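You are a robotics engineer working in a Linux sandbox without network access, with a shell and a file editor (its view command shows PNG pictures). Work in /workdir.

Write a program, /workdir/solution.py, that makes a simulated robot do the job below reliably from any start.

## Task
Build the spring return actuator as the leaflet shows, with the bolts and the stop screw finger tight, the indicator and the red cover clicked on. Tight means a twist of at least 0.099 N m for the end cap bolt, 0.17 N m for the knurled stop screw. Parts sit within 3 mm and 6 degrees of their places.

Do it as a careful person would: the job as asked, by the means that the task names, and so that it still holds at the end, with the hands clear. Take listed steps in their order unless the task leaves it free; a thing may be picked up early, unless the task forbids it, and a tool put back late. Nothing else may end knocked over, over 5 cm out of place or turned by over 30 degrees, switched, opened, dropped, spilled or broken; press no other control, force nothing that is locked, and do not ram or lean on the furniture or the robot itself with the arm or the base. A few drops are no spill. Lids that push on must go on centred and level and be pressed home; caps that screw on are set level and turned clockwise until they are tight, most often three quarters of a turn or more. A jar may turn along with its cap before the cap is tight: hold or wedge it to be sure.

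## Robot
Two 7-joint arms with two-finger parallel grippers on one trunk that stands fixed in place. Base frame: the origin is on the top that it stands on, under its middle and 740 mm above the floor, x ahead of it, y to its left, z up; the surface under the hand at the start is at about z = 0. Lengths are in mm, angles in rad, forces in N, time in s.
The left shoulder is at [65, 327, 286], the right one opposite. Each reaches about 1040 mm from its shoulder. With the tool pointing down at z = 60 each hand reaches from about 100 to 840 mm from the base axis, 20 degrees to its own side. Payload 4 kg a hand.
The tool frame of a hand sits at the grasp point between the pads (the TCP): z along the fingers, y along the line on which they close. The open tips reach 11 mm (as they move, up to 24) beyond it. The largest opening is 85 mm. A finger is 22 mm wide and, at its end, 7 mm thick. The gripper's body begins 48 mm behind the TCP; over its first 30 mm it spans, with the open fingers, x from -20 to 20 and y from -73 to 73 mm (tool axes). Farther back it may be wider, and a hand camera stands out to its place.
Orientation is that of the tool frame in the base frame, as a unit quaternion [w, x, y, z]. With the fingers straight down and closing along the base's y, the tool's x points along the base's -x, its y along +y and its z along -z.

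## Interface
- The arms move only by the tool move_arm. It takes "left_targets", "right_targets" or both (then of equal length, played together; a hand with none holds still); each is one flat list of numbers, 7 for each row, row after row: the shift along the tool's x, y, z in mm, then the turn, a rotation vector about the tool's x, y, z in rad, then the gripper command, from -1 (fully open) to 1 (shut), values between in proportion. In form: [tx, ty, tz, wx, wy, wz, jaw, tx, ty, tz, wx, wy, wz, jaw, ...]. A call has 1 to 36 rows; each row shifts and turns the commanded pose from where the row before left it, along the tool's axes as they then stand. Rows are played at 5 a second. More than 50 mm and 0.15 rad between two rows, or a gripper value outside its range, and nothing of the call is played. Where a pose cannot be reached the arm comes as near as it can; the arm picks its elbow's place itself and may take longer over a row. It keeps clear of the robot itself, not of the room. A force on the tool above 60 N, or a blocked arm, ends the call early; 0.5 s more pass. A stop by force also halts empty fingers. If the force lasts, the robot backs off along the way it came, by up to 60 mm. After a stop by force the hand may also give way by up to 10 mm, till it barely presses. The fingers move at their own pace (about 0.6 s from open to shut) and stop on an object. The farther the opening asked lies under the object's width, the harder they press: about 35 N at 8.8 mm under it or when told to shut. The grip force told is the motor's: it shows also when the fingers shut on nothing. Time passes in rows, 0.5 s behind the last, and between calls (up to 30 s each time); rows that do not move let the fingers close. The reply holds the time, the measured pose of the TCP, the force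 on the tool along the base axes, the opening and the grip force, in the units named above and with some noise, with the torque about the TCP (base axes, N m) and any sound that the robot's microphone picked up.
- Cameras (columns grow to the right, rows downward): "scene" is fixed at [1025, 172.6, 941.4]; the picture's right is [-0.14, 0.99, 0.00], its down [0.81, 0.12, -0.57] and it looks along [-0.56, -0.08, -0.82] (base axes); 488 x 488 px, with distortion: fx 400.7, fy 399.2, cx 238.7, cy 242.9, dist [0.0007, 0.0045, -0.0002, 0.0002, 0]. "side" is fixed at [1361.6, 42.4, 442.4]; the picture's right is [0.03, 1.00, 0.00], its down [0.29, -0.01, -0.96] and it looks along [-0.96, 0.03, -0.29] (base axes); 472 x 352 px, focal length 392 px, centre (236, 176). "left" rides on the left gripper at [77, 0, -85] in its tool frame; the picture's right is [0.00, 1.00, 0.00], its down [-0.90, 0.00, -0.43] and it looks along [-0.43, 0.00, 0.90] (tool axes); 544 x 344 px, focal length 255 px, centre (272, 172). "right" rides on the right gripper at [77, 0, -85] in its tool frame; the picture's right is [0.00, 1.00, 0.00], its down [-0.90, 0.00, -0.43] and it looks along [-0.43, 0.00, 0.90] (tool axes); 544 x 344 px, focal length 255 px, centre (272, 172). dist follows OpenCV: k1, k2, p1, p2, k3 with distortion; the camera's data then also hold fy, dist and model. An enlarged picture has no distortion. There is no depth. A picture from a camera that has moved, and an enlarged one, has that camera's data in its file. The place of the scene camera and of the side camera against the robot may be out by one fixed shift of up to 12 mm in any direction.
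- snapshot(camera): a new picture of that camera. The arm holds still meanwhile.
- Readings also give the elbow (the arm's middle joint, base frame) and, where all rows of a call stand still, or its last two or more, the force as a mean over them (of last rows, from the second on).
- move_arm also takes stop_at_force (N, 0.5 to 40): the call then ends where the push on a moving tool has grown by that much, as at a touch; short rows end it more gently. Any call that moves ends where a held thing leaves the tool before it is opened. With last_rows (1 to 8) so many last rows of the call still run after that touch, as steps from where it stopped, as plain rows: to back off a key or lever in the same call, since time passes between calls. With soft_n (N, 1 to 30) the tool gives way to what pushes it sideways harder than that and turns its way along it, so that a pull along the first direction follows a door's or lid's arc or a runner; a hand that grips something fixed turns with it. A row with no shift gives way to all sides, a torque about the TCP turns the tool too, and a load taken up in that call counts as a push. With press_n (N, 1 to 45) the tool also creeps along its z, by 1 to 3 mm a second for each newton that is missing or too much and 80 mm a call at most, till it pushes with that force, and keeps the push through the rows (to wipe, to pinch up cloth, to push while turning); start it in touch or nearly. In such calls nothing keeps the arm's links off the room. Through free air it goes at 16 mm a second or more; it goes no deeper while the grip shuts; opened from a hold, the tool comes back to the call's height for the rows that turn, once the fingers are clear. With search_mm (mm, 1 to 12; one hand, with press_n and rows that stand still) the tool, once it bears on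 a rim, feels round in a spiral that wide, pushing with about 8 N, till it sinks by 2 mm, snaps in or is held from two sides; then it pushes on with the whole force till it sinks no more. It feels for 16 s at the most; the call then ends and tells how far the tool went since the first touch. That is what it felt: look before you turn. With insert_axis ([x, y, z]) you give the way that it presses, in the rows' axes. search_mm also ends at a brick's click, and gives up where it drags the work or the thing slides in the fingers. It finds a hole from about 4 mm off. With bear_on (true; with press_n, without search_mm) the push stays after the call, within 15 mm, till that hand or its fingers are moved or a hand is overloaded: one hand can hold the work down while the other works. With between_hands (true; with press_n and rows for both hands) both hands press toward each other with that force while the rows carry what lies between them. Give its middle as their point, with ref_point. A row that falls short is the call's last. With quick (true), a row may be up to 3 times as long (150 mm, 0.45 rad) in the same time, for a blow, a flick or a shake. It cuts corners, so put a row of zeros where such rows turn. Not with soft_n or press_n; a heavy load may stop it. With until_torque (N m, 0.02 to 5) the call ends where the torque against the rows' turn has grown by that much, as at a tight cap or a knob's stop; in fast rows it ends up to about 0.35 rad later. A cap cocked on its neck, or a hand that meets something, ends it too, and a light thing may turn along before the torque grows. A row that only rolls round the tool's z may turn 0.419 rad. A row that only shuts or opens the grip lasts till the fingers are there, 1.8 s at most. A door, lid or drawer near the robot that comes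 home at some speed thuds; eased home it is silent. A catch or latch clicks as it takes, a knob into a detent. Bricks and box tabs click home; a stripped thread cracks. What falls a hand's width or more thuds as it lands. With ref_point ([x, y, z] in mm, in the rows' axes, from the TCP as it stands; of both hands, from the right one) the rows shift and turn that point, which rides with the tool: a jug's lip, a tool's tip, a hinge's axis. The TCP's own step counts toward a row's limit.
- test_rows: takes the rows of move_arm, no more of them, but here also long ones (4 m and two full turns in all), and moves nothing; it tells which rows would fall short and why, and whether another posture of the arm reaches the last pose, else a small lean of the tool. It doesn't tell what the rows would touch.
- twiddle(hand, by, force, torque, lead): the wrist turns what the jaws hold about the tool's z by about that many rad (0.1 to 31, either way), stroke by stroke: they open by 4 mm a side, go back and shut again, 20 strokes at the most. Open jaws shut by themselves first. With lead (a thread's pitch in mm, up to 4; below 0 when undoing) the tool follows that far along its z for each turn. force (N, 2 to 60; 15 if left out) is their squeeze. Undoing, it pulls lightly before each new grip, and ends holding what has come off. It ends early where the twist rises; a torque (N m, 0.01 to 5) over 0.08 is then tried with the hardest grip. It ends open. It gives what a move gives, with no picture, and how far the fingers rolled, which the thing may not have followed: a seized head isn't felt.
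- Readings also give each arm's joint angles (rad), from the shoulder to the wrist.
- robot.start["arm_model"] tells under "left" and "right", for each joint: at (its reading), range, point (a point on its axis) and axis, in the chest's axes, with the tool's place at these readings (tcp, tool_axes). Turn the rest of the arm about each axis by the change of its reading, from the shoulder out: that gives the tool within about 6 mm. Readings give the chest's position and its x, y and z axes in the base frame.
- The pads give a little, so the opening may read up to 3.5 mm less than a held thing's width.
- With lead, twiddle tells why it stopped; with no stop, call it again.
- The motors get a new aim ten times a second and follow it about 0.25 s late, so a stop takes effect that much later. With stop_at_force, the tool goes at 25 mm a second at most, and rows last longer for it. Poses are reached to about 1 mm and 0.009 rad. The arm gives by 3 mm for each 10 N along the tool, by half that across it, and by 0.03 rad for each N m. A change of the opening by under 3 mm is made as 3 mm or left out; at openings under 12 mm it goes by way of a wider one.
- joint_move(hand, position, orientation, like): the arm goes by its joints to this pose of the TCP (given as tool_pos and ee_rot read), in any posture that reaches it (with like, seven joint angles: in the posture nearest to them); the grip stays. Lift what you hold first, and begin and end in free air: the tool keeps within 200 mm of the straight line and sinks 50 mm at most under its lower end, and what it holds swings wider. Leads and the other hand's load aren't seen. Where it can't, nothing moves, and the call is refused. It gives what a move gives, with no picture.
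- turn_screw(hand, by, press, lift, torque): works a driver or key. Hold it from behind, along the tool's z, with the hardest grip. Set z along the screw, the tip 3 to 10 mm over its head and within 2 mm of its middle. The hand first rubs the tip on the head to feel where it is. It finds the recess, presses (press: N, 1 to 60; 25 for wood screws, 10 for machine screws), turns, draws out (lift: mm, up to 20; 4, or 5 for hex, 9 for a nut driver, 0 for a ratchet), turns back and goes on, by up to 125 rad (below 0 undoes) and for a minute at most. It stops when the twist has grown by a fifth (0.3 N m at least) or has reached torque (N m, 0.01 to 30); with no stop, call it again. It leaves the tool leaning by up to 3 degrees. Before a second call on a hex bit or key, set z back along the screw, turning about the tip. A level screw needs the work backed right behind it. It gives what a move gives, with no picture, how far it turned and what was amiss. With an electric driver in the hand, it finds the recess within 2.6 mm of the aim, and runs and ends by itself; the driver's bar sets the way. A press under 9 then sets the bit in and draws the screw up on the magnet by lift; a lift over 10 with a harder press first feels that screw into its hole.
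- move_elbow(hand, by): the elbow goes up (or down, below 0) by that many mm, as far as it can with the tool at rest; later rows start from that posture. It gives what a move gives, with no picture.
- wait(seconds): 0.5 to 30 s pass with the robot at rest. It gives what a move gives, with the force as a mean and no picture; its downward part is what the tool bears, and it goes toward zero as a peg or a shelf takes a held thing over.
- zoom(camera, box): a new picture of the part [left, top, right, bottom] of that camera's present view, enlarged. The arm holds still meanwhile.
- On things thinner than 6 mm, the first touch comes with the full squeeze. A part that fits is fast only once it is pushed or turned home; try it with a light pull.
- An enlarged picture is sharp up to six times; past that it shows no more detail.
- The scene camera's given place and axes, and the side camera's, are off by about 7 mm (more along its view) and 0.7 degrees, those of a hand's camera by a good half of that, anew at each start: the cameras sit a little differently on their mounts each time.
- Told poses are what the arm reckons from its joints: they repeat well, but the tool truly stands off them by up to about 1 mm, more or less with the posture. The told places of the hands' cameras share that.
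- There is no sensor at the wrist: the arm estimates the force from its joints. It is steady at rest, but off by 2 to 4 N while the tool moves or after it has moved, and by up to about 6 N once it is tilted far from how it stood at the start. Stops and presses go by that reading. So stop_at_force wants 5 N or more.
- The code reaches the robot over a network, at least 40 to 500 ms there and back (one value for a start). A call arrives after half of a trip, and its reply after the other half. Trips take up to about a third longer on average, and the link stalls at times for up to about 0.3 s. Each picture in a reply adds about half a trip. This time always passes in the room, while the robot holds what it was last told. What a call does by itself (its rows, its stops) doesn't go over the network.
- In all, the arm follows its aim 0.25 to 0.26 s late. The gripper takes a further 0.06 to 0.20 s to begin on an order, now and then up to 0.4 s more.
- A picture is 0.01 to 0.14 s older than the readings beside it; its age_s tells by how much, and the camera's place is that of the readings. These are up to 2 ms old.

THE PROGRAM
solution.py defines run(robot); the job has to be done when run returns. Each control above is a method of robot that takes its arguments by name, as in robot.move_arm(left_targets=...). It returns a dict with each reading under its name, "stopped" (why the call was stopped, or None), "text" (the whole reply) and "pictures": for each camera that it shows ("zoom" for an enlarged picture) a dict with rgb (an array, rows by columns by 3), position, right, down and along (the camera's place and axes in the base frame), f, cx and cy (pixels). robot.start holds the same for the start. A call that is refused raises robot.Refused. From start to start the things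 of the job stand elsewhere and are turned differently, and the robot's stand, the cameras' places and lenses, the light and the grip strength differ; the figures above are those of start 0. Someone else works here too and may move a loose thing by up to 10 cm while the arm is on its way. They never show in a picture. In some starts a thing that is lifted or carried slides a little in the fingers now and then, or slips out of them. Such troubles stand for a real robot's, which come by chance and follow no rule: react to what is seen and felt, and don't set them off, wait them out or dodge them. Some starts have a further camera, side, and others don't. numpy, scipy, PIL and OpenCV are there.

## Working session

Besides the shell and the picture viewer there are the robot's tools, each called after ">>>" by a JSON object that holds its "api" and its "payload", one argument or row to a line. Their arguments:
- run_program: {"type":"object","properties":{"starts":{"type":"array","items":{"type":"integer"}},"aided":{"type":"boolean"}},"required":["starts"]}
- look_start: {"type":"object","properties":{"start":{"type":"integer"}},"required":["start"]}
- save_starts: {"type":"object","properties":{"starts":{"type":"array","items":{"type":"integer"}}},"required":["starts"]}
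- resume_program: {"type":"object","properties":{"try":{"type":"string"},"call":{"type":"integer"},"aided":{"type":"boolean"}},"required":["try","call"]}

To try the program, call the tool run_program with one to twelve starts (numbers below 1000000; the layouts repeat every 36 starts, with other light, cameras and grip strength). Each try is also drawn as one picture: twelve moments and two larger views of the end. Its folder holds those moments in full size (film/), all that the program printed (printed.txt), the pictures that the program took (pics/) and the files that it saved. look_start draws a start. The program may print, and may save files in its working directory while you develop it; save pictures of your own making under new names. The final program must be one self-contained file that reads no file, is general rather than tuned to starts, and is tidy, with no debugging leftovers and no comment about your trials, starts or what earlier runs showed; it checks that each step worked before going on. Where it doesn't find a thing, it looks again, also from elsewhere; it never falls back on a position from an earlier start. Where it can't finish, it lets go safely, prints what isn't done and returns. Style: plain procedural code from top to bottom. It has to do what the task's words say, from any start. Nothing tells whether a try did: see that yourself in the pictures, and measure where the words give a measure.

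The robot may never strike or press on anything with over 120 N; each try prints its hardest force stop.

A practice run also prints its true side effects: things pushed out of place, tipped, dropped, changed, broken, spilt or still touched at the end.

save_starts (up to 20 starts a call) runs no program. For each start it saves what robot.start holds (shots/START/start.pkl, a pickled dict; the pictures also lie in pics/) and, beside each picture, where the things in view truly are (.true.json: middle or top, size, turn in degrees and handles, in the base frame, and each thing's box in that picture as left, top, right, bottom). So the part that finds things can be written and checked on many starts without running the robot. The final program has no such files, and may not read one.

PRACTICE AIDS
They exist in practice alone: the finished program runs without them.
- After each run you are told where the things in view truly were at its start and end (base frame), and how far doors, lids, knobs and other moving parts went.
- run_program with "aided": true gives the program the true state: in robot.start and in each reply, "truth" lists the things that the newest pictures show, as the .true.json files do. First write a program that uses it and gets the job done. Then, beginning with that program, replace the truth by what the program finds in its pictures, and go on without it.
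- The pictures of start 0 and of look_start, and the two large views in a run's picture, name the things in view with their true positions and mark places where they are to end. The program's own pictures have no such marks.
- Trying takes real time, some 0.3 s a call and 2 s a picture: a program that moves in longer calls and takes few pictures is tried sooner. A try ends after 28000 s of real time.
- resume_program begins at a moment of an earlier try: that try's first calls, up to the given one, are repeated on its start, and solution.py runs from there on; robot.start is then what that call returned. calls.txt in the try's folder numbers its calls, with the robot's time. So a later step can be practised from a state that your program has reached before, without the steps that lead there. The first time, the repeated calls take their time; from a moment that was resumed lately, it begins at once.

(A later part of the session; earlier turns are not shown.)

```bash
cd /workdir; cat src/30_vision.py src/40_motion.py
```

```text
# ---------------------------------------------------------------- pictures and outlines

def place_camera(pic, error):
    """Puts a picture's camera where it truly is: its told place, corrected by the calibration."""
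    pic["at"], pic["axes"] = compose(pic["told"], (error[:3], turn(error[3:])))


def picture(raw, error=np.zeros(6), fingers=()):
    U, _, Vt = np.linalg.svd(np.column_stack([raw["right"], raw["down"], raw["along"]]))
    pic = {"rgb": raw["rgb"].astype(np.float32), "told": (vec(*raw["position"]), U @ Vt), "f": raw["f"],
           "centre": vec(raw["cx"], raw["cy"]) - 0.5, "fingers": list(fingers), "slopes": {}}
    place_camera(pic, error)
    return pic


def project(pic, X):
    Y = (X - pic["at"]) @ pic["axes"]
    return Y[..., :2] / np.maximum(Y[..., 2:], 1.0) * pic["f"] + pic["centre"]


def rays(pic, uv):
    xy = (np.asarray(uv, float) - pic["centre"]) / pic["f"]
    return np.concatenate([xy, np.ones_like(xy[..., :1])], -1) @ pic["axes"].T


def on_level(pic, uv, z):
    d = rays(pic, uv)
    return pic["at"] + d * (z - pic["at"][2]) / d[..., 2:]


def inside(pic, uv, margin=0):
    height, width = pic["rgb"].shape[:2]
    return (uv.min(-1) >= margin) & (uv[..., 0] <= width - 1 - margin) & (uv[..., 1] <= height - 1 - margin)


def sample(image, uv):
    uv = np.asarray(uv, np.float32)
    flat = uv.reshape(-1, 2)
    padded = np.concatenate([flat, np.zeros((-len(flat) % 256, 2), np.float32)]).reshape(-1, 256, 2)
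    values = cv2.remap(image, padded, None, cv2.INTER_LINEAR, borderMode=cv2.BORDER_REPLICATE)
    return values.reshape(-1, *image.shape[2:])[:len(flat)].reshape(uv.shape[:-1] + image.shape[2:])


def slopes(pic, blur):
    """The colour structure tensor (xx, xy, yy) of a picture, evened out between dark and bright."""
    blur = round(float(blur) * 2) / 2
    if blur not in pic["slopes"]:
        smooth = cv2.GaussianBlur(np.sqrt(pic["rgb"] + 12) * 22, (0, 0), max(blur, 0.7))
        gx, gy = (cv2.Sobel(smooth, cv2.CV_32F, dx, 1 - dx) * max(blur, 1.0) / 8 for dx in (1, 0))
        pic["slopes"][blur] = np.dstack([(gx * gx).mean(2), (gx * gy).mean(2), (gy * gy).mean(2)])
    return pic["slopes"][blur]


def outline(form, pose, pic, blockers=()):
    """Points on the edges of a thing that a picture can show, and their directions, in the thing's own frame."""
    eye = (pic["at"] - pose[0]) @ pose[1]
    points, tangents = [form["points"]], [form["tangents"]]
    for z0, z1, r in form["steps"]:
        if z1 - z0 > 2.5 and np.hypot(*eye[:2]) > 2 * r:
            z = np.linspace(z0 + form["bevel"], z1 - form["bevel"], max(2, int((z1 - z0) / form["spacing"])))
            for side in (-1, 1):
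                foot = r * heading(azimuth(eye) + side * np.degrees(np.arccos(r / np.hypot(*eye[:2]))))
                points.append(foot + np.outer(z, EZ))
                tangents.append(np.tile(EZ, (len(z), 1)))
    if form["tube"]:
        middle, along = form["skin"], np.cross(EZ, form["skin"]) / form["tube"][0]
        across = np.cross(along, eye - middle)
        across *= form["tube"][1] / 2 / np.linalg.norm(across, axis=1)[:, None]
        points += [middle + across, middle - across]
        tangents += [along, along]
    points, tangents = np.concatenate(points), np.concatenate(tangents)
    X = points @ pose[1].T + pose[0]
    seen = inside(pic, project(pic, X), 3) & ~hidden(form, pose, X, pic["at"])
    for other, other_pose in [*pic["fingers"], *blockers]:
        seen &= ~hidden(other, other_pose, X, pic["at"])
    return points[seen], tangents[seen]


def traced(pic, pose, points, tangents):
    """Where outline points fall in a picture, the normals there, and the pixels to a millimetre."""
    X = points @ pose[1].T + pose[0]
    uv = project(pic, X)
    along = project(pic, X + 0.1 * tangents @ pose[1].T) - uv
    normal = along[:, ::-1] * (1, -1) / (np.linalg.norm(along, axis=1)[:, None] + 1e-9)
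    return uv, normal, pic["f"] / np.maximum((X - pic["at"]) @ pic["axes"][:, 2], 1.0)


def across_edge(tensor, normal):
    nx, ny = normal[..., 0], normal[..., 1]
    return tensor[..., 0] * nx * nx + 2 * tensor[..., 1] * nx * ny + tensor[..., 2] * ny * ny


def agreement(pic, uv, normal, blur):
    """From -1 to 1: how well the picture's edges run as the outline does."""
    tensor = sample(slopes(pic, blur), uv)
    total = tensor[..., 0] + tensor[..., 2]
    return (2 * across_edge(tensor, normal) - total) / (total + 16.0)


def nearest_edges(pic, uv, normal, reach):
    """How far along each normal the likeliest edge lies (pixels), and a weight for it."""
    steps = np.linspace(-1, 1, 21) * (reach + 1)
    tensor = sample(slopes(pic, max(1.0, min(reach / 5, 2.5))), uv[:, None] + steps[:, None] * normal[:, None])
    across = across_edge(tensor, normal[:, None])
    strength = np.sqrt(np.maximum(across, 0))
    left, mid, right = strength[:, :-2], strength[:, 1:-1], strength[:, 2:]
    aligned = (across > 0.8 * (tensor[..., 0] + tensor[..., 2]))[:, 1:-1]
    worth = np.where((mid >= left) & (mid > right) & aligned, mid ** 2 / (mid ** 2 + 12.0), 0)
    best = np.argmax(worth * mid ** 0.25 * np.exp(-0.8 * (steps[1:-1] / reach) ** 2), axis=1)
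    at = np.arange(len(uv)), best
    fine = 0.5 * (left[at] - right[at]) / np.minimum(left[at] - 2 * mid[at] + right[at], -1e-6)
    return steps[1:-1][best] + np.clip(fine, -0.5, 0.5) * (steps[1] - steps[0]), worth[at]


def freedom(shifts=(), turns=()):
    """The ways a pose may be off: shifts (mm) and turns (degrees), each as long as its likely error."""
    return np.array([[*s, 0, 0, 0] for s in shifts] + [[0, 0, 0, *np.radians(t)] for t in turns], float)


def nudged(pose, twist, centre):
    R = turn(twist[3:])
    return centre + R @ (pose[0] - centre) + twist[:3], R @ pose[1]


def fit_together(members, pics, free, reach=2.0, blockers=(), centre=None):
    """Draws a rigid group of (form, pose) onto the edges in the pictures.

    Gives the first one's pose, and the share of the outline in sight that lies on an edge.
    """
    x, share, centre = np.zeros(len(free)), 0.0, members[0][1][0] if centre is None else centre
    for rounds, span in enumerate([*np.geomspace(max(reach, 0.4), 0.35, 6), 0.7]):
        if rounds in (0, 3):
            now = [(form, nudged(pose, x @ free, centre)) for form, pose in members]
            outlines = [[outline(form, pose, pic, [*blockers, *now[:k], *now[k + 1:]])
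                         for k, (form, pose) in enumerate(now)] for pic in pics]
        A, b, weights, fits = [], [], [], []
        for pic, seen in zip(pics, outlines):
            X = np.concatenate([points @ pose[1].T + pose[0] - centre for (points, _), (_, pose) in zip(seen, members)])
            along = np.concatenate([tangents @ pose[1].T for (_, tangents), (_, pose) in zip(seen, members)])
            if len(X) < 8:
                continue
            group, tried = (nudged((centre, np.eye(3)), x @ free, centre),
                            [nudged((centre, np.eye(3)), x @ free + way * 1e-3, centre) for way in free])
            uv, normal, scale = traced(pic, group, X, along)
            pixels = max(span * np.median(scale), 1.5)
            offset, weight = nearest_edges(pic, uv, normal, pixels)
            A.append(np.column_stack([((project(pic, X @ R.T + p) - uv) * normal).sum(1) * 1e3
                                      for p, R in tried]) / pixels)
            b.append(offset / pixels)
            weights.append(weight)
            fits.append(np.clip(2 * weight, 0, 1) * (np.abs(offset) < 0.75 * pixels))
        if not A:
            return members[0][1], 0.0
        A, b, weights = np.concatenate(A), np.concatenate(b), np.concatenate(weights)
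        share, step = float(np.concatenate(fits).mean()), np.zeros(len(free))
        for _ in range(5):
            w = weights / (1 + ((b - A @ step) / 0.4) ** 2) ** 2
            step = np.linalg.solve((A.T * w) @ A + np.eye(len(free)), (A.T * w) @ b - x)
        x += step
    return nudged(members[0][1], x @ free, centre), share


def fit(form, pose, pics, free, reach=2.0, blockers=(), centre=None):
    return fit_together([(form, pose)], pics, free, reach, blockers, centre)


def scan(form, poses, pics, ways, reach, blockers=(), points_used=150):
    """Tries each pose at a grid of shifts along two ways; gives (score, pose) for each, best first."""
    step = max(0.8, reach / 8)
    side = np.arange(-np.ceil(reach / step), np.ceil(reach / step) + 1) * step
    shifts = (side[:, None, None] * ways[0] + side[None, :, None] * ways[1]).reshape(-1, 3)
    found = []
    for pose in poses:
        total, count = np.zeros(len(shifts)), 0
        for pic in pics:
            points, tangents = outline(form, pose, pic, blockers)
            if len(points) < 8:
                continue
            keep = np.unique(np.linspace(0, len(points) - 1, points_used).astype(int))
            _, normal, scale = traced(pic, pose, points[keep], tangents[keep])
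            uv = project(pic, points[keep] @ pose[1].T + pose[0] + shifts[:, None])
            score = agreement(pic, uv, normal, np.clip(0.45 * step * np.median(scale), 1, 5)) * inside(pic, uv)
            total, count = total + score.mean(1) * len(points), count + len(points)
        found.append((total.max() / max(count, 1), moved(pose, shifts[total.argmax()])))
    return sorted(found, key=lambda entry: -entry[0])


def likeness(rgb, colour):
    """From 0 to 1: how much pixels look like one of the COLOURS."""
    a, b, tolerance, least, most = COLOURS[colour]
    logs = np.log(rgb * S["gain"].astype(np.float32) + 8)
    off = ((np.clip(logs[..., ::2] - logs[..., 1:2], -1, 1) - np.float32([a, b])) ** 2).sum(-1)
    bright = np.log(np.exp(logs).mean(-1) / 128)
    return np.exp(-0.5 * (off / tolerance ** 2) ** 2) * np.clip(0.5 + 4 * np.minimum(bright - least, most - bright), 0, 1)


def silhouette(pic, solids):
    """Where the solids, each a (form, pose), fall in a picture."""
    mask = np.zeros(pic["rgb"].shape[:2], np.uint8)
    for form, pose in solids:
        for corners in form["hulls"]:
            X = corners @ pose[1].T + pose[0]
            X = X[(X - pic["at"]) @ pic["axes"][:, 2] > 15]
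            if len(X) > 2:
                cv2.fillConvexPoly(mask, cv2.convexHull(np.clip(project(pic, X), -8000, 8000).astype(np.int32)), 1)
    return cv2.dilate(mask, np.ones((3, 3), np.uint8)).astype(np.float32)


def shoot(box):
    """An enlarged picture of a part of the hand camera's view."""
    raw = call("zoom", camera=HAND, box=[float(edge) for edge in box])["pictures"]["zoom"]
    return picture(raw, S["camera_error"], [(hand_form(round(opening(HAND))), tool(HAND))])


def look(point, radius):
    """A picture of what lies within a radius of a point, as large as it can be had."""
    camera = compose(compose(tool(HAND), S["view"]["mount"]), (S["camera_error"][:3], turn(S["camera_error"][3:])))
    x, y, depth = (point - camera[0]) @ camera[1]
    size, scale = S["view"]["size"], S["view"]["f"] / max(depth, 40)
    half = size / 2 * np.clip(2 * radius * scale / size[1], 1 / 5, 1)
    centre = np.clip(size / 2 + vec(x, y) * scale, half, size - half)
    return shoot([*(centre - half), *(centre + half)])


# ---------------------------------------------------------------- getting about

FAR = 40.0  # gaps wider than this are not told apart
POSTS = [(shape([(0, 110, 52), (110, 900, 22)]), (np.zeros(3), np.eye(3)))] + [
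    (shape([(0, 400, 52)]), (place * (1, 1, 0), np.eye(3))) for place in SHOULDER.values()]
REST = {"left": (vec(400, 500, 400), tool_down(300)), "right": (vec(300, -720, 380), tool_down(300))}
HIGH_UP = vec(420, 150, 400), tool_down(320)


@functools.lru_cache(None)
def hand_form(width):
    """Boxes round the fingers and their links at an opening, in the tool frame; the pads come first."""
    tip, inner, outer = tip_reach(width), width / 2, 63 + 0.11 * width
    knuckle = inner + 31
    rows = [(11, inner, inner + 6.5, tip - 40, tip), (7, inner + 6.5, inner + 12.5, tip - 40, tip - 8),
            (15, inner, 0.75 * knuckle + 0.25 * outer, tip - 62, tip - 40),
            (20, 0, 0.35 * knuckle + 0.65 * outer, tip - 80, tip - 62), (20, 0, outer, -105, tip - 80)]
    return shape(solids=[((-x, min(side * y0, side * y1), z0), (x, max(side * y0, side * y1), z1))
                         for x, y0, y1, z0, z1 in rows for side in (-1, 1)])


@functools.lru_cache(None)
def hand_balls(width):
    """Middles and radii of balls that cover the hand, its camera and the wrist."""
    fittings = [(vec(64, -14, -124), vec(100, 14, -86)), (vec(-53, -18, -124), vec(-30, 18, -86)),
                (vec(30, -48, -168), vec(78, 48, -140))]
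    balls = [(0, 0, -z, 42) for z in range(135, 320, 30)]
    for k, (lo, hi) in enumerate(hand_form(width)["boxes"] + fittings):
        spacing, radius = ((5.5, 0), (7.5, 0), (16, 4.5))[min(k // 2, 2)]
        grid = np.stack(np.meshgrid(*[np.linspace(a, b, int(np.ceil((b - a) / spacing)) + 1)
                                      for a, b in zip(lo, hi)]), -1).reshape(-1, 3)
        balls += [(*p, radius) for p in grid[((grid == lo) | (grid == hi)).any(1)]]
    return np.array(balls, float)


def others(*left_out):
    """The shapes and poses of the parked arm and of all known things but these."""
    return S["parked arm"] + [(FORMS[thing["kind"]], thing["pose"]) for thing in S["things"]
                              if all(thing is not out for out in left_out)]


def gaps(X, radii, obstacles):
    """For each set of balls, its gap to the bench and to each obstacle."""
    found = [np.minimum((X[..., 2] - S["bench"] - radii).min(-1), FAR)]
    for form, pose in obstacles + POSTS:
        near = ((X - pose[0]) ** 2).sum(-1) < (form["size"] + radii + FAR) ** 2
        gap = np.full(X.shape[:-1], FAR)
        if near.any():
            gap[near] = distance(form, pose, X[near]) - np.broadcast_to(radii, near.shape)[near]
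        found.append(gap.min(-1))
    return np.stack(found, -1)


def hand_gaps(poses, width, obstacles, load=None):
    """The gaps of the hand at each pose, with the thing that it holds (form, pose in the tool frame)."""
    balls = hand_balls(round(width))
    if load:
        skin = load[0]["skin"][::max(1, len(load[0]["skin"]) // 80)] @ load[1][1].T + load[1][0]
        balls = np.concatenate([balls, np.column_stack([skin, np.full(len(skin), 2.0)])])
    return gaps(np.array([balls[:, :3] @ R.T + p for p, R in poses]), balls[:, 3], obstacles)


def forearm_gap(hand, postures_tried):
    X = np.array([np.linspace(*arm_points(hand, joints)[:2], 9) for joints in postures_tried])
    return gaps(X, np.full(9, 50.0), others()).min()


def held_load(hand):
    held = S["held"] if hand == HAND else None
    return held and (FORMS[held["kind"]], held["in_hand"])


def nearest_posture(hand, pose, joints):
    found = postures(hand, pose)
    return min(found, key=lambda entry: entry[0] + 3 * np.sum((entry[1] - joints) ** 2))[1] if found else None


def joint_route(hand, start, end):
    """The postures to pass on a move by the joints, or None where it would come too near anything."""
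    way = np.linspace(start, end, 25)
    poses = [arm_points(hand, joints)[2] for joints in way]
    wanted = np.minimum(8 + 4 * np.minimum(np.arange(25), np.arange(25)[::-1]), 24)
    obstacles = [*others(), (FORMS["litter"], (np.zeros(3), np.eye(3)))]
    if (hand_gaps(poses, opening(hand), obstacles, held_load(hand)).min(1) < wanted).any():
        return None
    if forearm_gap(hand, way[::2]) < 5:
        return None
    places = np.array([pose[0] for pose in poses])
    for stride in (24, 12, 8, 6):
        legs = [places[k:k + stride + 1] for k in range(0, 24, stride)]
        if all(np.linalg.norm(leg - np.linspace(leg[0], leg[-1], len(leg)), axis=1).max() < 140
               and leg[:, 2].min() > min(leg[0, 2], leg[-1, 2]) - 30 for leg in legs):
            return list(way[stride::stride])
    return None


def checked(reply):
    """Raises where a move through free air was cut short."""
    if reply["stopped"]:
        raise Trouble(f"a move was cut short ({reply['stopped']})")
    return reply


def plan_way(hand, goal):
    """The lowest safe way to a pose, as (rise at the start, drop at the end, postures between); or None."""
    start, now, found = S["aim"][hand], joint_angles(hand), postures(hand, goal)
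    if not found:
        return None
    joints = min(found, key=lambda entry: entry[0] + 0.1 * np.abs(entry[1] - now).max())[1]
    rises = (0, 30, 60, 100, 150, 210, 280, 350)
    ups = [nearest_posture(hand, moved(start, EZ * rise), now) if rise else now for rise in rises]
    downs = [nearest_posture(hand, moved(goal, EZ * rise), joints) for rise in rises]
    for first, last in sorted(itertools.product(range(8), repeat=2), key=lambda k: 1.2 * rises[k[0]] + rises[k[1]]):
        if ups[first] is not None and downs[last] is not None and np.abs(downs[last] - joints).max() < 1.5:
            route = joint_route(hand, ups[first], downs[last])
            if route:
                return rises[first], rises[last], route
    return None


def follow(hand, way, goal):
    rise, drop, route = way
    if rise:
        checked(line(hand, moved(S["aim"][hand], EZ * rise)))
        route = joint_route(hand, joint_angles(hand), route[-1]) or route
    for passed in route[:-1]:
        checked(by_joints(hand, arm_points(hand, passed)[2], passed))
    checked(by_joints(hand, moved(goal, EZ * drop), route[-1]))
    if drop:
        checked(line(hand, goal))


def draw_clear(hand):
    """Moves the tool a little way in a straight line, up and towards the open middle of the bench, if that is free."""
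    here = S["aim"][hand]
    for shift in (unit(HIGH_UP[0] - here[0] + EZ) * 120, EZ * 80):
        poses = [moved(here, shift * share) for share in np.linspace(0.2, 1, 5)]
        if postures(hand, poses[-1]) and hand_gaps(poses, opening(hand), others(), held_load(hand)).min() > 10:
            checked(line(hand, poses[-1]))
            return


def travel(hand, goal):
    """Takes the tool to a pose in free air; by way of a place high over the bench where there is no direct way."""
    for attempt in range(4):
        try:
            way = plan_way(hand, goal) if attempt != 2 else None
            detour = None if way else plan_way(hand, HIGH_UP)
            if detour:
                follow(hand, detour, HIGH_UP)
                way = plan_way(hand, goal)
            if way:
                return follow(hand, way, goal)
        except S["robot"].Refused as refusal:
            print(f"Taking another way: {refusal}.")
        draw_clear(hand)
    raise Trouble("no clear way leads to a pose")


def park_other_arm():
    """Puts the arm that isn't used out of the way, and counts it among the obstacles."""
    travel("right", REST["right"])
    elbow, wrist, _ = arm_points("right", joint_angles("right"))
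    S["parked arm"] = [(shape([(-60, np.linalg.norm(b - a) + 60, 70)]), (a, frame(b - a, EX)))
                       for a, b in ((SHOULDER["right"], elbow), (elbow, wrist), (wrist, REST["right"][0]))]


def view_pose(point, az, lean, away):
    """The tool pose from which the hand's camera looks at a point from so far away."""
    R = tool_down(az, lean)
    return point - R @ (CAMERA_PLACE + CAMERA_AXIS * away), R


def visit(pose):
    """Goes to a pose for taking pictures, if that is safe, and opens the fingers out of their way; tells if it did."""
    found = postures(HAND, pose)
    if not found or found[0][0] > 6 or hand_gaps([pose], 85, others()).min() < 20 or forearm_gap(HAND, [found[0][1]]) < 10:
        return False
    way = plan_way(HAND, pose)
    if way is None:
        return False
    try:
        follow(HAND, way, pose)
    except S["robot"].Refused:
        return False
    if opening(HAND) < 80:
        set_jaws(HAND, 85)
    return True


def begin(robot):
    S.clear()
    S.update(robot=robot, now={key: value for key, value in robot.start.items() if key != "pictures"}, heard="",
             things=[], held=None, bench=0.0, camera_error=np.zeros(6), jaw=dict.fromkeys(SHOULDER, -1.0))
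    S["aim"], S["parked arm"] = {hand: tool(hand) for hand in SHOULDER}, []
    pic = picture(robot.start["pictures"][HAND])
    S["view"] = {"mount": compose(inverse(tool(HAND)), pic["told"]), "f": pic["f"],
                 "size": vec(*pic["rgb"].shape[1::-1])}
```

```bash
cd /workdir; cat src/50_find.py src/55_look.py
```

```text
# ---------------------------------------------------------------- finding things

CELL = 2.0  # mm to a cell of the bench's maps
WHOLE_BENCH = vec(-80, -420), vec(900, 640)
GREYS = ("dark", "metal", "white")


def standing(things):
    """The things that can hide others: all but the flat holders."""
    return [thing for thing in things if thing["kind"] == "foot" or KINDS[thing["kind"]][1] != "dark"]


def colour_maps(colour, pics, region):
    """Gives a function for the map, at a height, of how far the pictures agree on a colour that nothing known explains."""
    layers, size = [], tuple(np.ceil((region[1] - region[0]) / CELL).astype(int).tolist())
    for pic in pics:
        alike, unlike = [*pic["fingers"], *POSTS], []
        for thing in standing(S["things"]):
            own = KINDS.get(thing["kind"], (0, "metal"))[1]
            same = own == colour or (own in GREYS and colour in GREYS) or thing["kind"] in ("body", "leaflet")
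            (alike if same else unlike).append((FORMS[thing["kind"]], thing["pose"]))
        free = 1 - silhouette(pic, alike)
        like = likeness(cv2.GaussianBlur(pic["rgb"], (0, 0), 0.8), colour) * free
        layers.append(np.dstack([like, np.maximum(free * (1 - silhouette(pic, unlike)), like)]))

    @functools.lru_cache(24)
    def level(z):
        total = np.zeros((size[1], size[0], 2), np.float32)
        for pic, layer in zip(pics, layers):
            K = np.array([[pic["f"], 0, pic["centre"][0]], [0, pic["f"], pic["centre"][1]], [0, 0, 1]])
            H = K @ pic["axes"].T @ np.column_stack([CELL * EX, CELL * EY, vec(*region[0], z) - pic["at"]])
            warped = cv2.warpPerspective(layer, H, size, flags=cv2.INTER_LINEAR | cv2.WARP_INVERSE_MAP)
            total += warped * (H[2, 0] * np.arange(size[0]) + H[2, 1] * np.arange(size[1])[:, None] + H[2, 2] > 0)[..., None]
        return (total[..., 0] + 0.1) / (total[..., 1] + 0.3)

    return level


def resting_poses(kind, up, lift):
    """The poses, over the bench's origin, of a thing that rests with a given side up, turned every way."""
    form, period = FORMS[kind], KINDS[kind][2]
    R = frame(up, EX + 0.01 * EY if abs(up[2]) > 0.99 else EZ).T
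    z = S["bench"] + lift - (form["corners"] @ up).min()
    span, step = period if abs(up[2]) > 0.99 else 360, 15 if form["size"] < 100 else 5
    return [(z * EZ, about(EZ, yaw) @ R) for yaw in range(0, max(span, 1), step)]


def halo(form, R):
    """Points round a thing, level with its core, at which its colour has ended."""
    if len(form["halo"]):
        return form["halo"]
    outward = np.concatenate([circle(r, 12) for r in (8, 12, 16, 21)]) @ R
    X = (form["core"][:, None] + outward).reshape(-1, 3)
    X = X[np.abs(distance(form, (np.zeros(3), np.eye(3)), X) - 7) < 2]
    return X[np.argsort(np.arctan2(*(X @ R.T).T[:2]))][np.linspace(0, len(X) - 1, 16).astype(int)]


def votes(kind, pics, region, wanted):
    """The likeliest poses of a kind of thing by its colour alone, a few for each way in which it can rest."""
    form, level, found = FORMS[kind], colour_maps(KINDS[kind][1], pics, region), []
    pad = int(form["size"] / CELL) + 15
    for up, lift in [(up, lift) for up, lifts in KINDS[kind][3] for lift in lifts]:
        poses, padded, best, which = resting_poses(kind, up, lift), {}, np.float32(-1), 0
        core, rim = form["core"], halo(form, poses[0][1])
        marks, weights = np.concatenate([core, rim]), [1 / len(core)] * len(core) + [-0.9 / len(rim)] * len(rim)
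        for k, pose in enumerate(poses):
            vote = 0
            for (x, y, z), weight in zip(marks @ pose[1].T + pose[0], weights):
                z, column, row = 3 * round(z / 3), pad + round(x / CELL), pad + round(y / CELL)
                if z not in padded:
                    padded[z] = np.pad(level(z) - 1 / 3, pad)
                vote = vote + weight * padded[z][row:row - 2 * pad, column:column - 2 * pad]
            best, which = np.maximum(best, vote), np.where(vote > best, k, which)
        smooth = cv2.GaussianBlur(best, (0, 0), 1.5)
        rows, columns = np.nonzero((smooth == ndimage.maximum_filter(smooth, 9)) & (best > 0.08))
        peaks = [(smooth[row, column], moved(poses[which[row, column]], vec(*region[0], 0) + CELL * vec(column, row, 0)))
                 for row, column in zip(rows, columns)]
        peaks = (peak for peak in sorted(peaks, key=lambda peak: -peak[0]) if not overlaps(kind, peak[1]))
        found += itertools.islice(peaks, wanted)
    return found


def in_sight(kind, pose, pic, blockers):
    """Which of a thing's core points a picture shows, and where."""
    X = FORMS[kind]["core"] @ pose[1].T + pose[0]
    uv = project(pic, X)
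    seen = inside(pic, uv, 2)
    for form, other in [*pic["fingers"], *blockers] if seen.any() else ():
        seen &= ~hidden(form, other, X, pic["at"])
    return seen, uv


def colour_share(kind, pose, pics, blockers):
    """How much of a thing at this pose has its colour in the pictures."""
    likes = []
    for pic in pics:
        seen, uv = in_sight(kind, pose, pic, blockers)
        likes += list(likeness(sample(pic["rgb"], uv), KINDS[kind][1])[seen])
    return float(np.mean(likes)) if likes else 0.0


def blockers_near(pose, *left_out):
    """The shapes that may hide a part of a thing at this pose."""
    return [(FORMS[thing["kind"]], thing["pose"]) for thing in S["things"] if all(thing is not out for out in left_out)
            and np.linalg.norm(thing["pose"][0] - pose[0]) < 2 * FORMS[thing["kind"]]["size"] + 60]


def spun(pose, degrees, axis=EZ):
    return pose[0], about(axis, degrees) @ pose[1]


def overlaps(kind, pose):
    """Whether a thing at this pose would stand where a known one does."""
    X = FORMS[kind]["core"] @ pose[1].T + pose[0]
    if KINDS[kind][1] == "dark":
        X[:, 2] = S["bench"] + 2
    skin = FORMS[kind]["skin"] @ pose[1].T + pose[0]
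    return (any((distance(FORMS[thing["kind"]], thing["pose"], X) < 0.5).mean() > 0.2 for thing in S["things"])
            or any((distance(FORMS[kind], twin["pose"], skin) < -1).mean() > 0.08 for twin in known(kind)))


def hovers(kind, pose):
    """How far a thing at this pose is from anything that could bear it."""
    X = np.concatenate([FORMS[kind]["skin"], FORMS[kind]["corners"]]) @ pose[1].T + pose[0]
    return gaps(X, np.zeros(len(X)), others()).min()


def examine(kind, pose, pics):
    """Draws a rough pose onto the pictures; gives (score, pose)."""
    form, blockers = FORMS[kind], blockers_near(pose)
    shown = [in_sight(kind, pose, pic, blockers)[0].mean() for pic in pics]
    pics = [pics[k] for k in sorted(range(len(pics)), key=lambda k: -shown[k] * pics[k]["f"] ** 0.2)[:6] if shown[k] > 0.2]
    if not pics or colour_share(kind, pose, pics, blockers) < 0.15:
        return 0.0, pose
    span = max(KINDS[kind][2], 1) if abs(pose[1][2, 2]) > 0.99 else 360
    step = min(15, 280 / np.linalg.norm((form["skin"] @ pose[1].T)[:, :2], axis=1).max())
    turns = np.arange(0, span, step) if span < 52 * step else (step * np.arange(-3, 4) + vec(0, 180)[:, None]).ravel()
    rough = scan(form, [spun(pose, turn_by) for turn_by in turns], pics[:3], (EX, EY), 6.0, blockers, 80)
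    loose = 5 if kind == "piston" else 0.3
    free = freedom([3 * EX, 3 * EY, (3 if kind in ("piston", "body") else 0.3) * EZ], [loose * EX, loose * EY, 4 * EZ])
    found = []
    for _, pose in rough[:2]:
        pose, share = fit(form, pose, pics, free, 2.5, blockers)
        share *= min(1.0, colour_share(kind, pose, pics, blockers) / 0.5)
        found.append((share * (0.6 if kind != "piston" and hovers(kind, pose) > 3 else 1), pose))
    return max(found, key=lambda entry: entry[0])


def detect(kind, pics, wanted, region=WHOLE_BENCH):
    """Adds to the known things up to so many of a kind that the pictures show; gives those."""
    added, seen = [], [(*examine(kind, pose, pics), vote) for vote, pose in votes(kind, pics, region, wanted + 2)]
    for score, pose, vote in sorted(seen, key=lambda entry: -entry[0] * min(entry[2], 0.6)):
        if score > 0.25 and len(added) < wanted and not overlaps(kind, pose):
            added.append({"kind": kind, "pose": pose, "fitted": False})
            S["things"].append(added[-1])
    return added


def known(kind):
    return [thing for thing in S["things"] if thing["kind"] == kind]


def missing(kind):
    return KINDS[kind][0] - len(known(kind))


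def forget(thing):
    S["things"] = [other for other in S["things"] if other is not thing]


def pad_sightings(pics):
    """For whole views that show the open fingers well: the picture, the pads' corners, and where they fall in it."""
    seen, corners = [], PAD_FACES.reshape(-1, 3)
    for pic in pics:
        told, bare = pic["fingers"][0][1], dict(pic, fingers=[])
        tries = [moved(told, pic["axes"][:, 2] * depth) for depth in range(-12, 13, 2)]
        pose = scan(FORMS["pads"], tries, [bare], pic["axes"].T, 8)[0][1]
        for reach in (2.0, 1.0):
            pose, share = fit(FORMS["pads"], pose, [bare], freedom(3 * np.eye(3), 0.5 * np.eye(3)), reach)
        if share > 0.75:
            seen.append((bare, corners @ told[1].T + told[0], project(pic, corners @ pose[1].T + pose[0])))
    return seen


def adjust_camera(pics, pads):
    """Finds the body's place and the camera's error from pictures of the body's top; tells whether that worked."""
    body, marks = S["body"], np.concatenate([BOLT_PLACES + BODY_TOP * EZ, circle(39, 4, BODY_TOP + 5)])
    seen, top = [], body["pose"][0] + BODY_TOP * body["pose"][1][:, 2]
    body["pose"] = top - BODY_TOP * EZ, frame(EZ, body["pose"][1][:, 0])
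    for pic in pics:
        sight = frame(top - pic["at"], EX + 0.1 * EY)
        tries = [moved(body["pose"], sight[:, 2] * depth) for depth in range(-20, 21, 4)]
        pose = scan(FORMS["body"], tries, [pic], sight.T, 14)[0][1]
        for reach in (3.0, 1.2):
            pose, share = fit(FORMS["body"], pose, [pic], freedom(np.eye(3) * 4, np.eye(3) * 1.5), reach, centre=top)
        if share > 0.65:
            seen.append((pic, project(pic, marks @ pose[1].T + pose[0])))
    if len(seen) < 4:
        return False

    def misfit(x):
        pose = nudged(body["pose"], vec(*x[6:9], 0, 0, x[9]), body["pose"][0])
        errors = [x[:3] / 4, x[3:6] / 0.008, x[6:9] / 20]
        for pic, uv in seen:
            place_camera(pic, x[:6])
            off = (project(pic, marks @ pose[1].T + pose[0]) - uv) * np.linalg.norm(top - pic["at"]) / pic["f"]
            errors += [off.mean(0) / 0.25, (off - off.mean(0)).ravel() / 0.08]
        for pic, corners, uv in pads:
            place_camera(pic, x[:6])
            errors.append((project(pic, corners) - uv).ravel() / 1.0)
        return np.concatenate(errors)

    x = least_squares(misfit, np.concatenate([S["camera_error"], np.zeros(4)]), loss="soft_l1",
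                      x_scale=vec(1, 1, 1, 0.005, 0.005, 0.005, 1, 1, 1, 0.005)).x
    S["camera_error"] = x[:6]
    body["pose"] = nudged(body["pose"], vec(*x[6:9], 0, 0, x[9]), body["pose"][0])
    S["bench"] = body["pose"][0][2]
    for pic in pics:
        place_camera(pic, x[:6])
    return True


# ---------------------------------------------------------------- looking round

# Places (x, y) of the camera high over the bench and the side that it faces from; the second lot is for what is missed.
STATIONS = ([(700, 200, 315), (502, -5, 315), (290, -215, 315), (220, 195, 225)],
            [(150, -170, 270), (330, 60, 20), (480, 330, 0), (780, 400, 330), (620, 80, 260)])
# Azimuth, lean and distance of the views of the body's top by which the camera is calibrated.
CALIBRATION_VIEWS = ([(225, 0, 190), (270, -20, 300), (315, 25, 200), (0, -25, 180), (45, 0, 190), (80, -15, 260),
                      (340, 5, 170)], [(250, 10, 220), (295, -10, 170), (20, 15, 240), (60, -25, 200)])


def overview(pose):
    """The whole view from a pose, then four enlarged quarters of what the fingers leave free of it."""
    if not visit(pose):
        return []
    size = S["view"]["size"]
    corners = [size * (x, y) for x in (1 / 12, 1 / 2) for y in (0, 5 / 12)]
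    return [shoot([0, 0, *size])] + [shoot([*corner, *(corner + size * 5 / 12)]) for corner in corners]


def look_round(stations):
    """Pictures of the whole bench, taken from high enough to pass over whatever stands on it."""
    unseen = {"kind": "unseen", "pose": (np.zeros(3), np.eye(3))}
    S["things"].append(unseen)
    try:
        if not S["parked arm"]:
            park_other_arm()
        if known("body"):
            forget(unseen)
        return [pic for x, y, az in stations
                for pic in overview((vec(x, y, 420) - tool_down(az) @ CAMERA_PLACE, tool_down(az)))]
    finally:
        forget(unseen)


def balance_colours(pics):
    """Takes the light's colour from the brown of the bench."""
    grid = np.array([(x, y, 0) for x in range(100, 700, 20) for y in range(-200, 400, 20)], float)
    rgb = np.concatenate([sample(pic["rgb"], project(pic, grid))[inside(pic, project(pic, grid))] for pic in pics])
    brown = rgb[(rgb[:, 0] > 1.2 * rgb[:, 2]) & (rgb[:, 1] > rgb[:, 2]) & (rgb[:, 0] > rgb[:, 1])]
    S["gain"] = BENCH_COLOUR / np.median(brown if len(brown) > 200 else rgb, axis=0)


def calibrate(whole_views):
    """Looks at the body's top from several sides; tells whether its place and the camera's error came out."""
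    pics, pads = [], pad_sightings(whole_views)
    for views in CALIBRATION_VIEWS:
        top = S["body"]["pose"][0] + BODY_TOP * EZ
        for pose in (view_pose(top, *view) for view in views):
            if visit(pose):
                pics.append(look(top, 75))
        if adjust_camera(pics, pads) and adjust_camera(pics, pads):
            return True
    return False


def in_body(point, R=np.eye(3)):
    return compose(S["body"]["pose"], (vec(*point), R))


def side_hole_share(turned, pics):
    """How well the pictures show the side hole where it would be with the body turned by so much."""
    hole = compose(spun(S["body"]["pose"], turned), (vec(0, -48, SHAFT_HEIGHT), frame(-EY, EX)))
    facing = [pic for pic in pics if angle_between(pic["at"] - hole[0], hole[1][:, 2]) < 70]
    return fit(FORMS["side hole"], hole, facing, freedom(0.3 * np.eye(3)), 1.5)[1]


def find_side_hole(pics):
    """Turns the body's frame so that its -y points out of the side hole."""
    for turned in sorted(range(0, 360, 90), key=lambda turned: -side_hole_share(turned, pics)):
        out = spun(S["body"]["pose"], turned)[1] @ -EY
        hole = S["body"]["pose"][0] + 48 * out + SHAFT_HEIGHT * EZ
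        for pose in (view_pose(hole, azimuth(out) + aside, 20, 200) for aside in (0, 25, -25)):
            if visit(pose) and side_hole_share(turned, [look(hole, 40)]) > 0.35:
                S["body"]["pose"] = spun(S["body"]["pose"], turned)
                return
    raise Trouble("the body's side hole was not found")


def survey():
    """Finds the body, calibrates the camera on it, and finds everything else on the bench."""
    pics = []
    for stations in STATIONS:
        pics += look_round(stations)
        if not known("body"):
            balance_colours(pics)
            S["things"] = []
            if not detect("body", pics[::5], 1):
                continue
            S["body"] = known("body")[0]
            detect("leaflet", pics[::5], 1)
            if not calibrate(pics[::5]):
                S["things"] = []
                continue
            for pic in pics:
                place_camera(pic, S["camera_error"])
            find_side_hole(pics)
            S["things"] = [S["body"], {"kind": "foot", "pose": S["body"]["pose"]}]
        for kind in filter(missing, KINDS):
            detect(kind, pics[::5] if kind == "leaflet" else pics, missing(kind))
        if not any(map(missing, KINDS)):
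            break
    if not known("body"):
        raise Trouble("the body was not found")


def search(kind, near=None):
    """Looks for a part that isn't where it was: first round a point, then all over the bench."""
    if near is not None:
        spot = vec(*near[:2], S["bench"])
        views = [view_pose(spot, az, lean, 380) for lean in (-15, 0) for az in (315, 50, 230, 0, 270, 100)]
        pics = sum(itertools.islice(filter(None, map(overview, views)), 3), [])
        for thing in detect(kind, pics, 1, (spot[:2] - 180, spot[:2] + 180)):
            return thing
    pics = []
    for stations in STATIONS:
        pics += look_round(stations)
        for thing in detect(kind, pics, 1):
            return thing
    raise Missing(f"no {kind} was found")


def middle_of(kind, pose):
    return pose[0] + pose[1] @ FORMS[kind]["middle"]


def close_pictures(thing, leans=(-10, 5, 20)):
    """Takes picture after picture of a thing from places where it shows well, each from another side."""
    form, pose, blockers = FORMS[thing["kind"]], thing["pose"], blockers_near(thing["pose"], thing) + POSTS
    X, middle = form["skin"][::max(1, len(form["skin"]) // 50)] @ pose[1].T + pose[0], middle_of(thing["kind"], pose)
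    options = []
    for az, lean, away in itertools.product(range(15, 360, 30), leans, (150, 220, 320)):
        view = view_pose(middle, az, lean, away + form["radius"])
        for cost, joints in postures(HAND, view)[:1]:
            eye = view[0] + view[1] @ CAMERA_PLACE
            covered = np.any([hidden(*blocker, X, eye) for blocker in blockers], axis=0).mean()
            options.append((cost + 10 * covered + away / 120 - lean / 40, joints, view, eye))
    while options:
        options.sort(key=lambda option: option[0] + 0.7 * np.abs(option[1] - joint_angles(HAND)).max())
        _, _, view, eye = options.pop(0)
        if visit(view):
            options = [option for option in options if angle_between(option[3] - middle, eye - middle) > 35]
            yield look(middle, form["radius"] + 12)


def two_pictures(thing):
    return list(itertools.islice(close_pictures(thing), 2))


def refit(thing, pose, pics, free, reach):
    """Draws a pose of a thing onto close pictures; gives (score, pose)."""
    kind, blockers = thing["kind"], blockers_near(pose, thing)
    pose, share = fit(FORMS[kind], pose, pics, free, reach, blockers, middle_of(kind, pose))
    return share * min(1.0, colour_share(kind, pose, pics, blockers) / 0.4), pose


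def settled(kind, pose):
    """The pose set exactly into the way of resting that it is near, if the thing has a flat or round side to rest on."""
    for up, _ in KINDS[kind][3] if kind != "piston" else ():
        axis = pose[1][:, 2]
        lean = angle_between(axis, EZ) - angle_between(up, EZ)
        if abs(lean) < 6:
            R = turn(np.cross(axis, EZ) / max(np.hypot(*axis[:2]), 1e-9) * np.radians(lean))
            middle = middle_of(kind, pose)
            return middle + R @ (pose[0] - middle), R @ pose[1]
    return pose


def bar_evidence(thing, pose, pics):
    """How plainly the pictures show the indicator's black bar where it would be at this pose."""
    X, likes = BAR_MARKS @ pose[1].T + pose[0], []
    for pic in pics:
        uv = project(pic, X)
        seen = inside(pic, uv, 2)
        for blocker in [(FORMS["indicator"], pose), *pic["fingers"], *blockers_near(pose, thing)]:
            seen &= ~hidden(*blocker, X, pic["at"])
        likes += list(likeness(sample(pic["rgb"], uv), "black")[seen] - 0.3)
    return np.sum(likes) / (len(likes) + len(X) / 2)


def rack_evidence(thing, pose, pics):
    """How plainly the pictures show the piston's rack where it would be at this pose."""
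    blockers = [(FORMS["piston disc"], pose), *blockers_near(pose, thing)]
    shown = sum(len(outline(FORMS["piston rack"], pose, pic, blockers)[0]) for pic in pics)
    return fit(FORMS["piston rack"], pose, pics, freedom(0.3 * np.eye(3)), 1.0, blockers)[1] * shown / (shown + 50) - 0.1


def told_apart(thing, turns, evidence, pics):
    """Of the turns that leave a thing's outline much the same, the one that shows; looks from lower down until one does."""
    poses, more = [(thing["pose"][0], thing["pose"][1] @ R) for R in turns], close_pictures(thing, (20, 30, 40))
    while True:
        score, pose = max(((evidence(thing, pose, pics), pose) for pose in poses), key=lambda entry: entry[0])
        note("told apart", round(score, 2), len(pics))
        pic = next(more, None) if score < 0.22 and len(pics) < 7 else None
        if pic is None:
            return pose
        pics.append(pic)


def any_tilt(thing, pics):
    """Draws a part onto close pictures with every freedom, also as leaning on something; gives (score, pose)."""
    kind, pose, free = thing["kind"], thing["pose"], freedom(2 * np.eye(3), 3 * np.eye(3))
    found, middle = [refit(thing, pose, pics, free, 2.0)], middle_of(kind, pose)
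    if found[0][0] < 0.75:
        leaning = [nudged(pose, vec(0, 0, FORMS[kind]["radius"] * np.sin(tilt), *heading(az) * tilt), middle)
                   for tilt in np.radians([8, 17]) for az in range(0, 360, 45)]
        for _, rough in scan(FORMS[kind], leaning, pics, (EX, EY), 8.0, blockers_near(pose, thing))[:4]:
            score, rough = refit(thing, rough, pics, freedom(3 * np.eye(3), 5 * np.eye(3)), 3.0)
            found.append((score - 0.05, rough))
    return max(found, key=lambda entry: entry[0])


def inspect(thing):
    """Looks closely at a loose part, and finds it anew where it has gone. Gives the part, with its exact pose."""
    kind = thing["kind"]
    for _ in range(4):
        pics, middle = two_pictures(thing), middle_of(kind, thing["pose"])
        forget(thing)
        poses = [thing["pose"], *(pose for _, pose in votes(kind, pics, (middle[:2] - 50, middle[:2] + 50), 1))]
        score, thing["pose"] = max((examine(kind, pose, pics) for pose in poses), key=lambda entry: entry[0])
        if score > 0.15:
            score, thing["pose"] = any_tilt(thing, pics)
        if score > 0.4 and not overlaps(kind, thing["pose"]):
            S["things"].append(thing)
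            if kind == "piston":
                thing["pose"] = told_apart(thing, [about(EZ, spin) for spin in range(0, 360, 60)], rack_evidence, pics)
            if kind == "indicator":
                turns = [about(EY, flip) @ about(EZ, spin) for flip in (0, 180) for spin in range(0, 180, 10)]
                thing["pose"] = told_apart(thing, turns, bar_evidence, pics)
            spin = [4 * thing["pose"][1][:, 2]] if KINDS[kind][2] else []
            free_score, free_pose = refit(thing, thing["pose"], pics, freedom(2 * np.eye(3), 3 * np.eye(3)), 2.0)
            score, pose = refit(thing, settled(kind, free_pose), pics, freedom(2 * np.eye(3), [3 * EZ, *spin]), 1.2)
            thing["score"], thing["pose"] = (score, pose) if score > free_score - 0.08 else (free_score, free_pose)
            note("inspected", kind, thing["pose"], round(score, 2), round(free_score, 2))
            return thing
        note("not there", kind, thing["pose"], score)
        thing = search(kind, middle)
    raise Trouble(f"the {kind} could not be made out")
```

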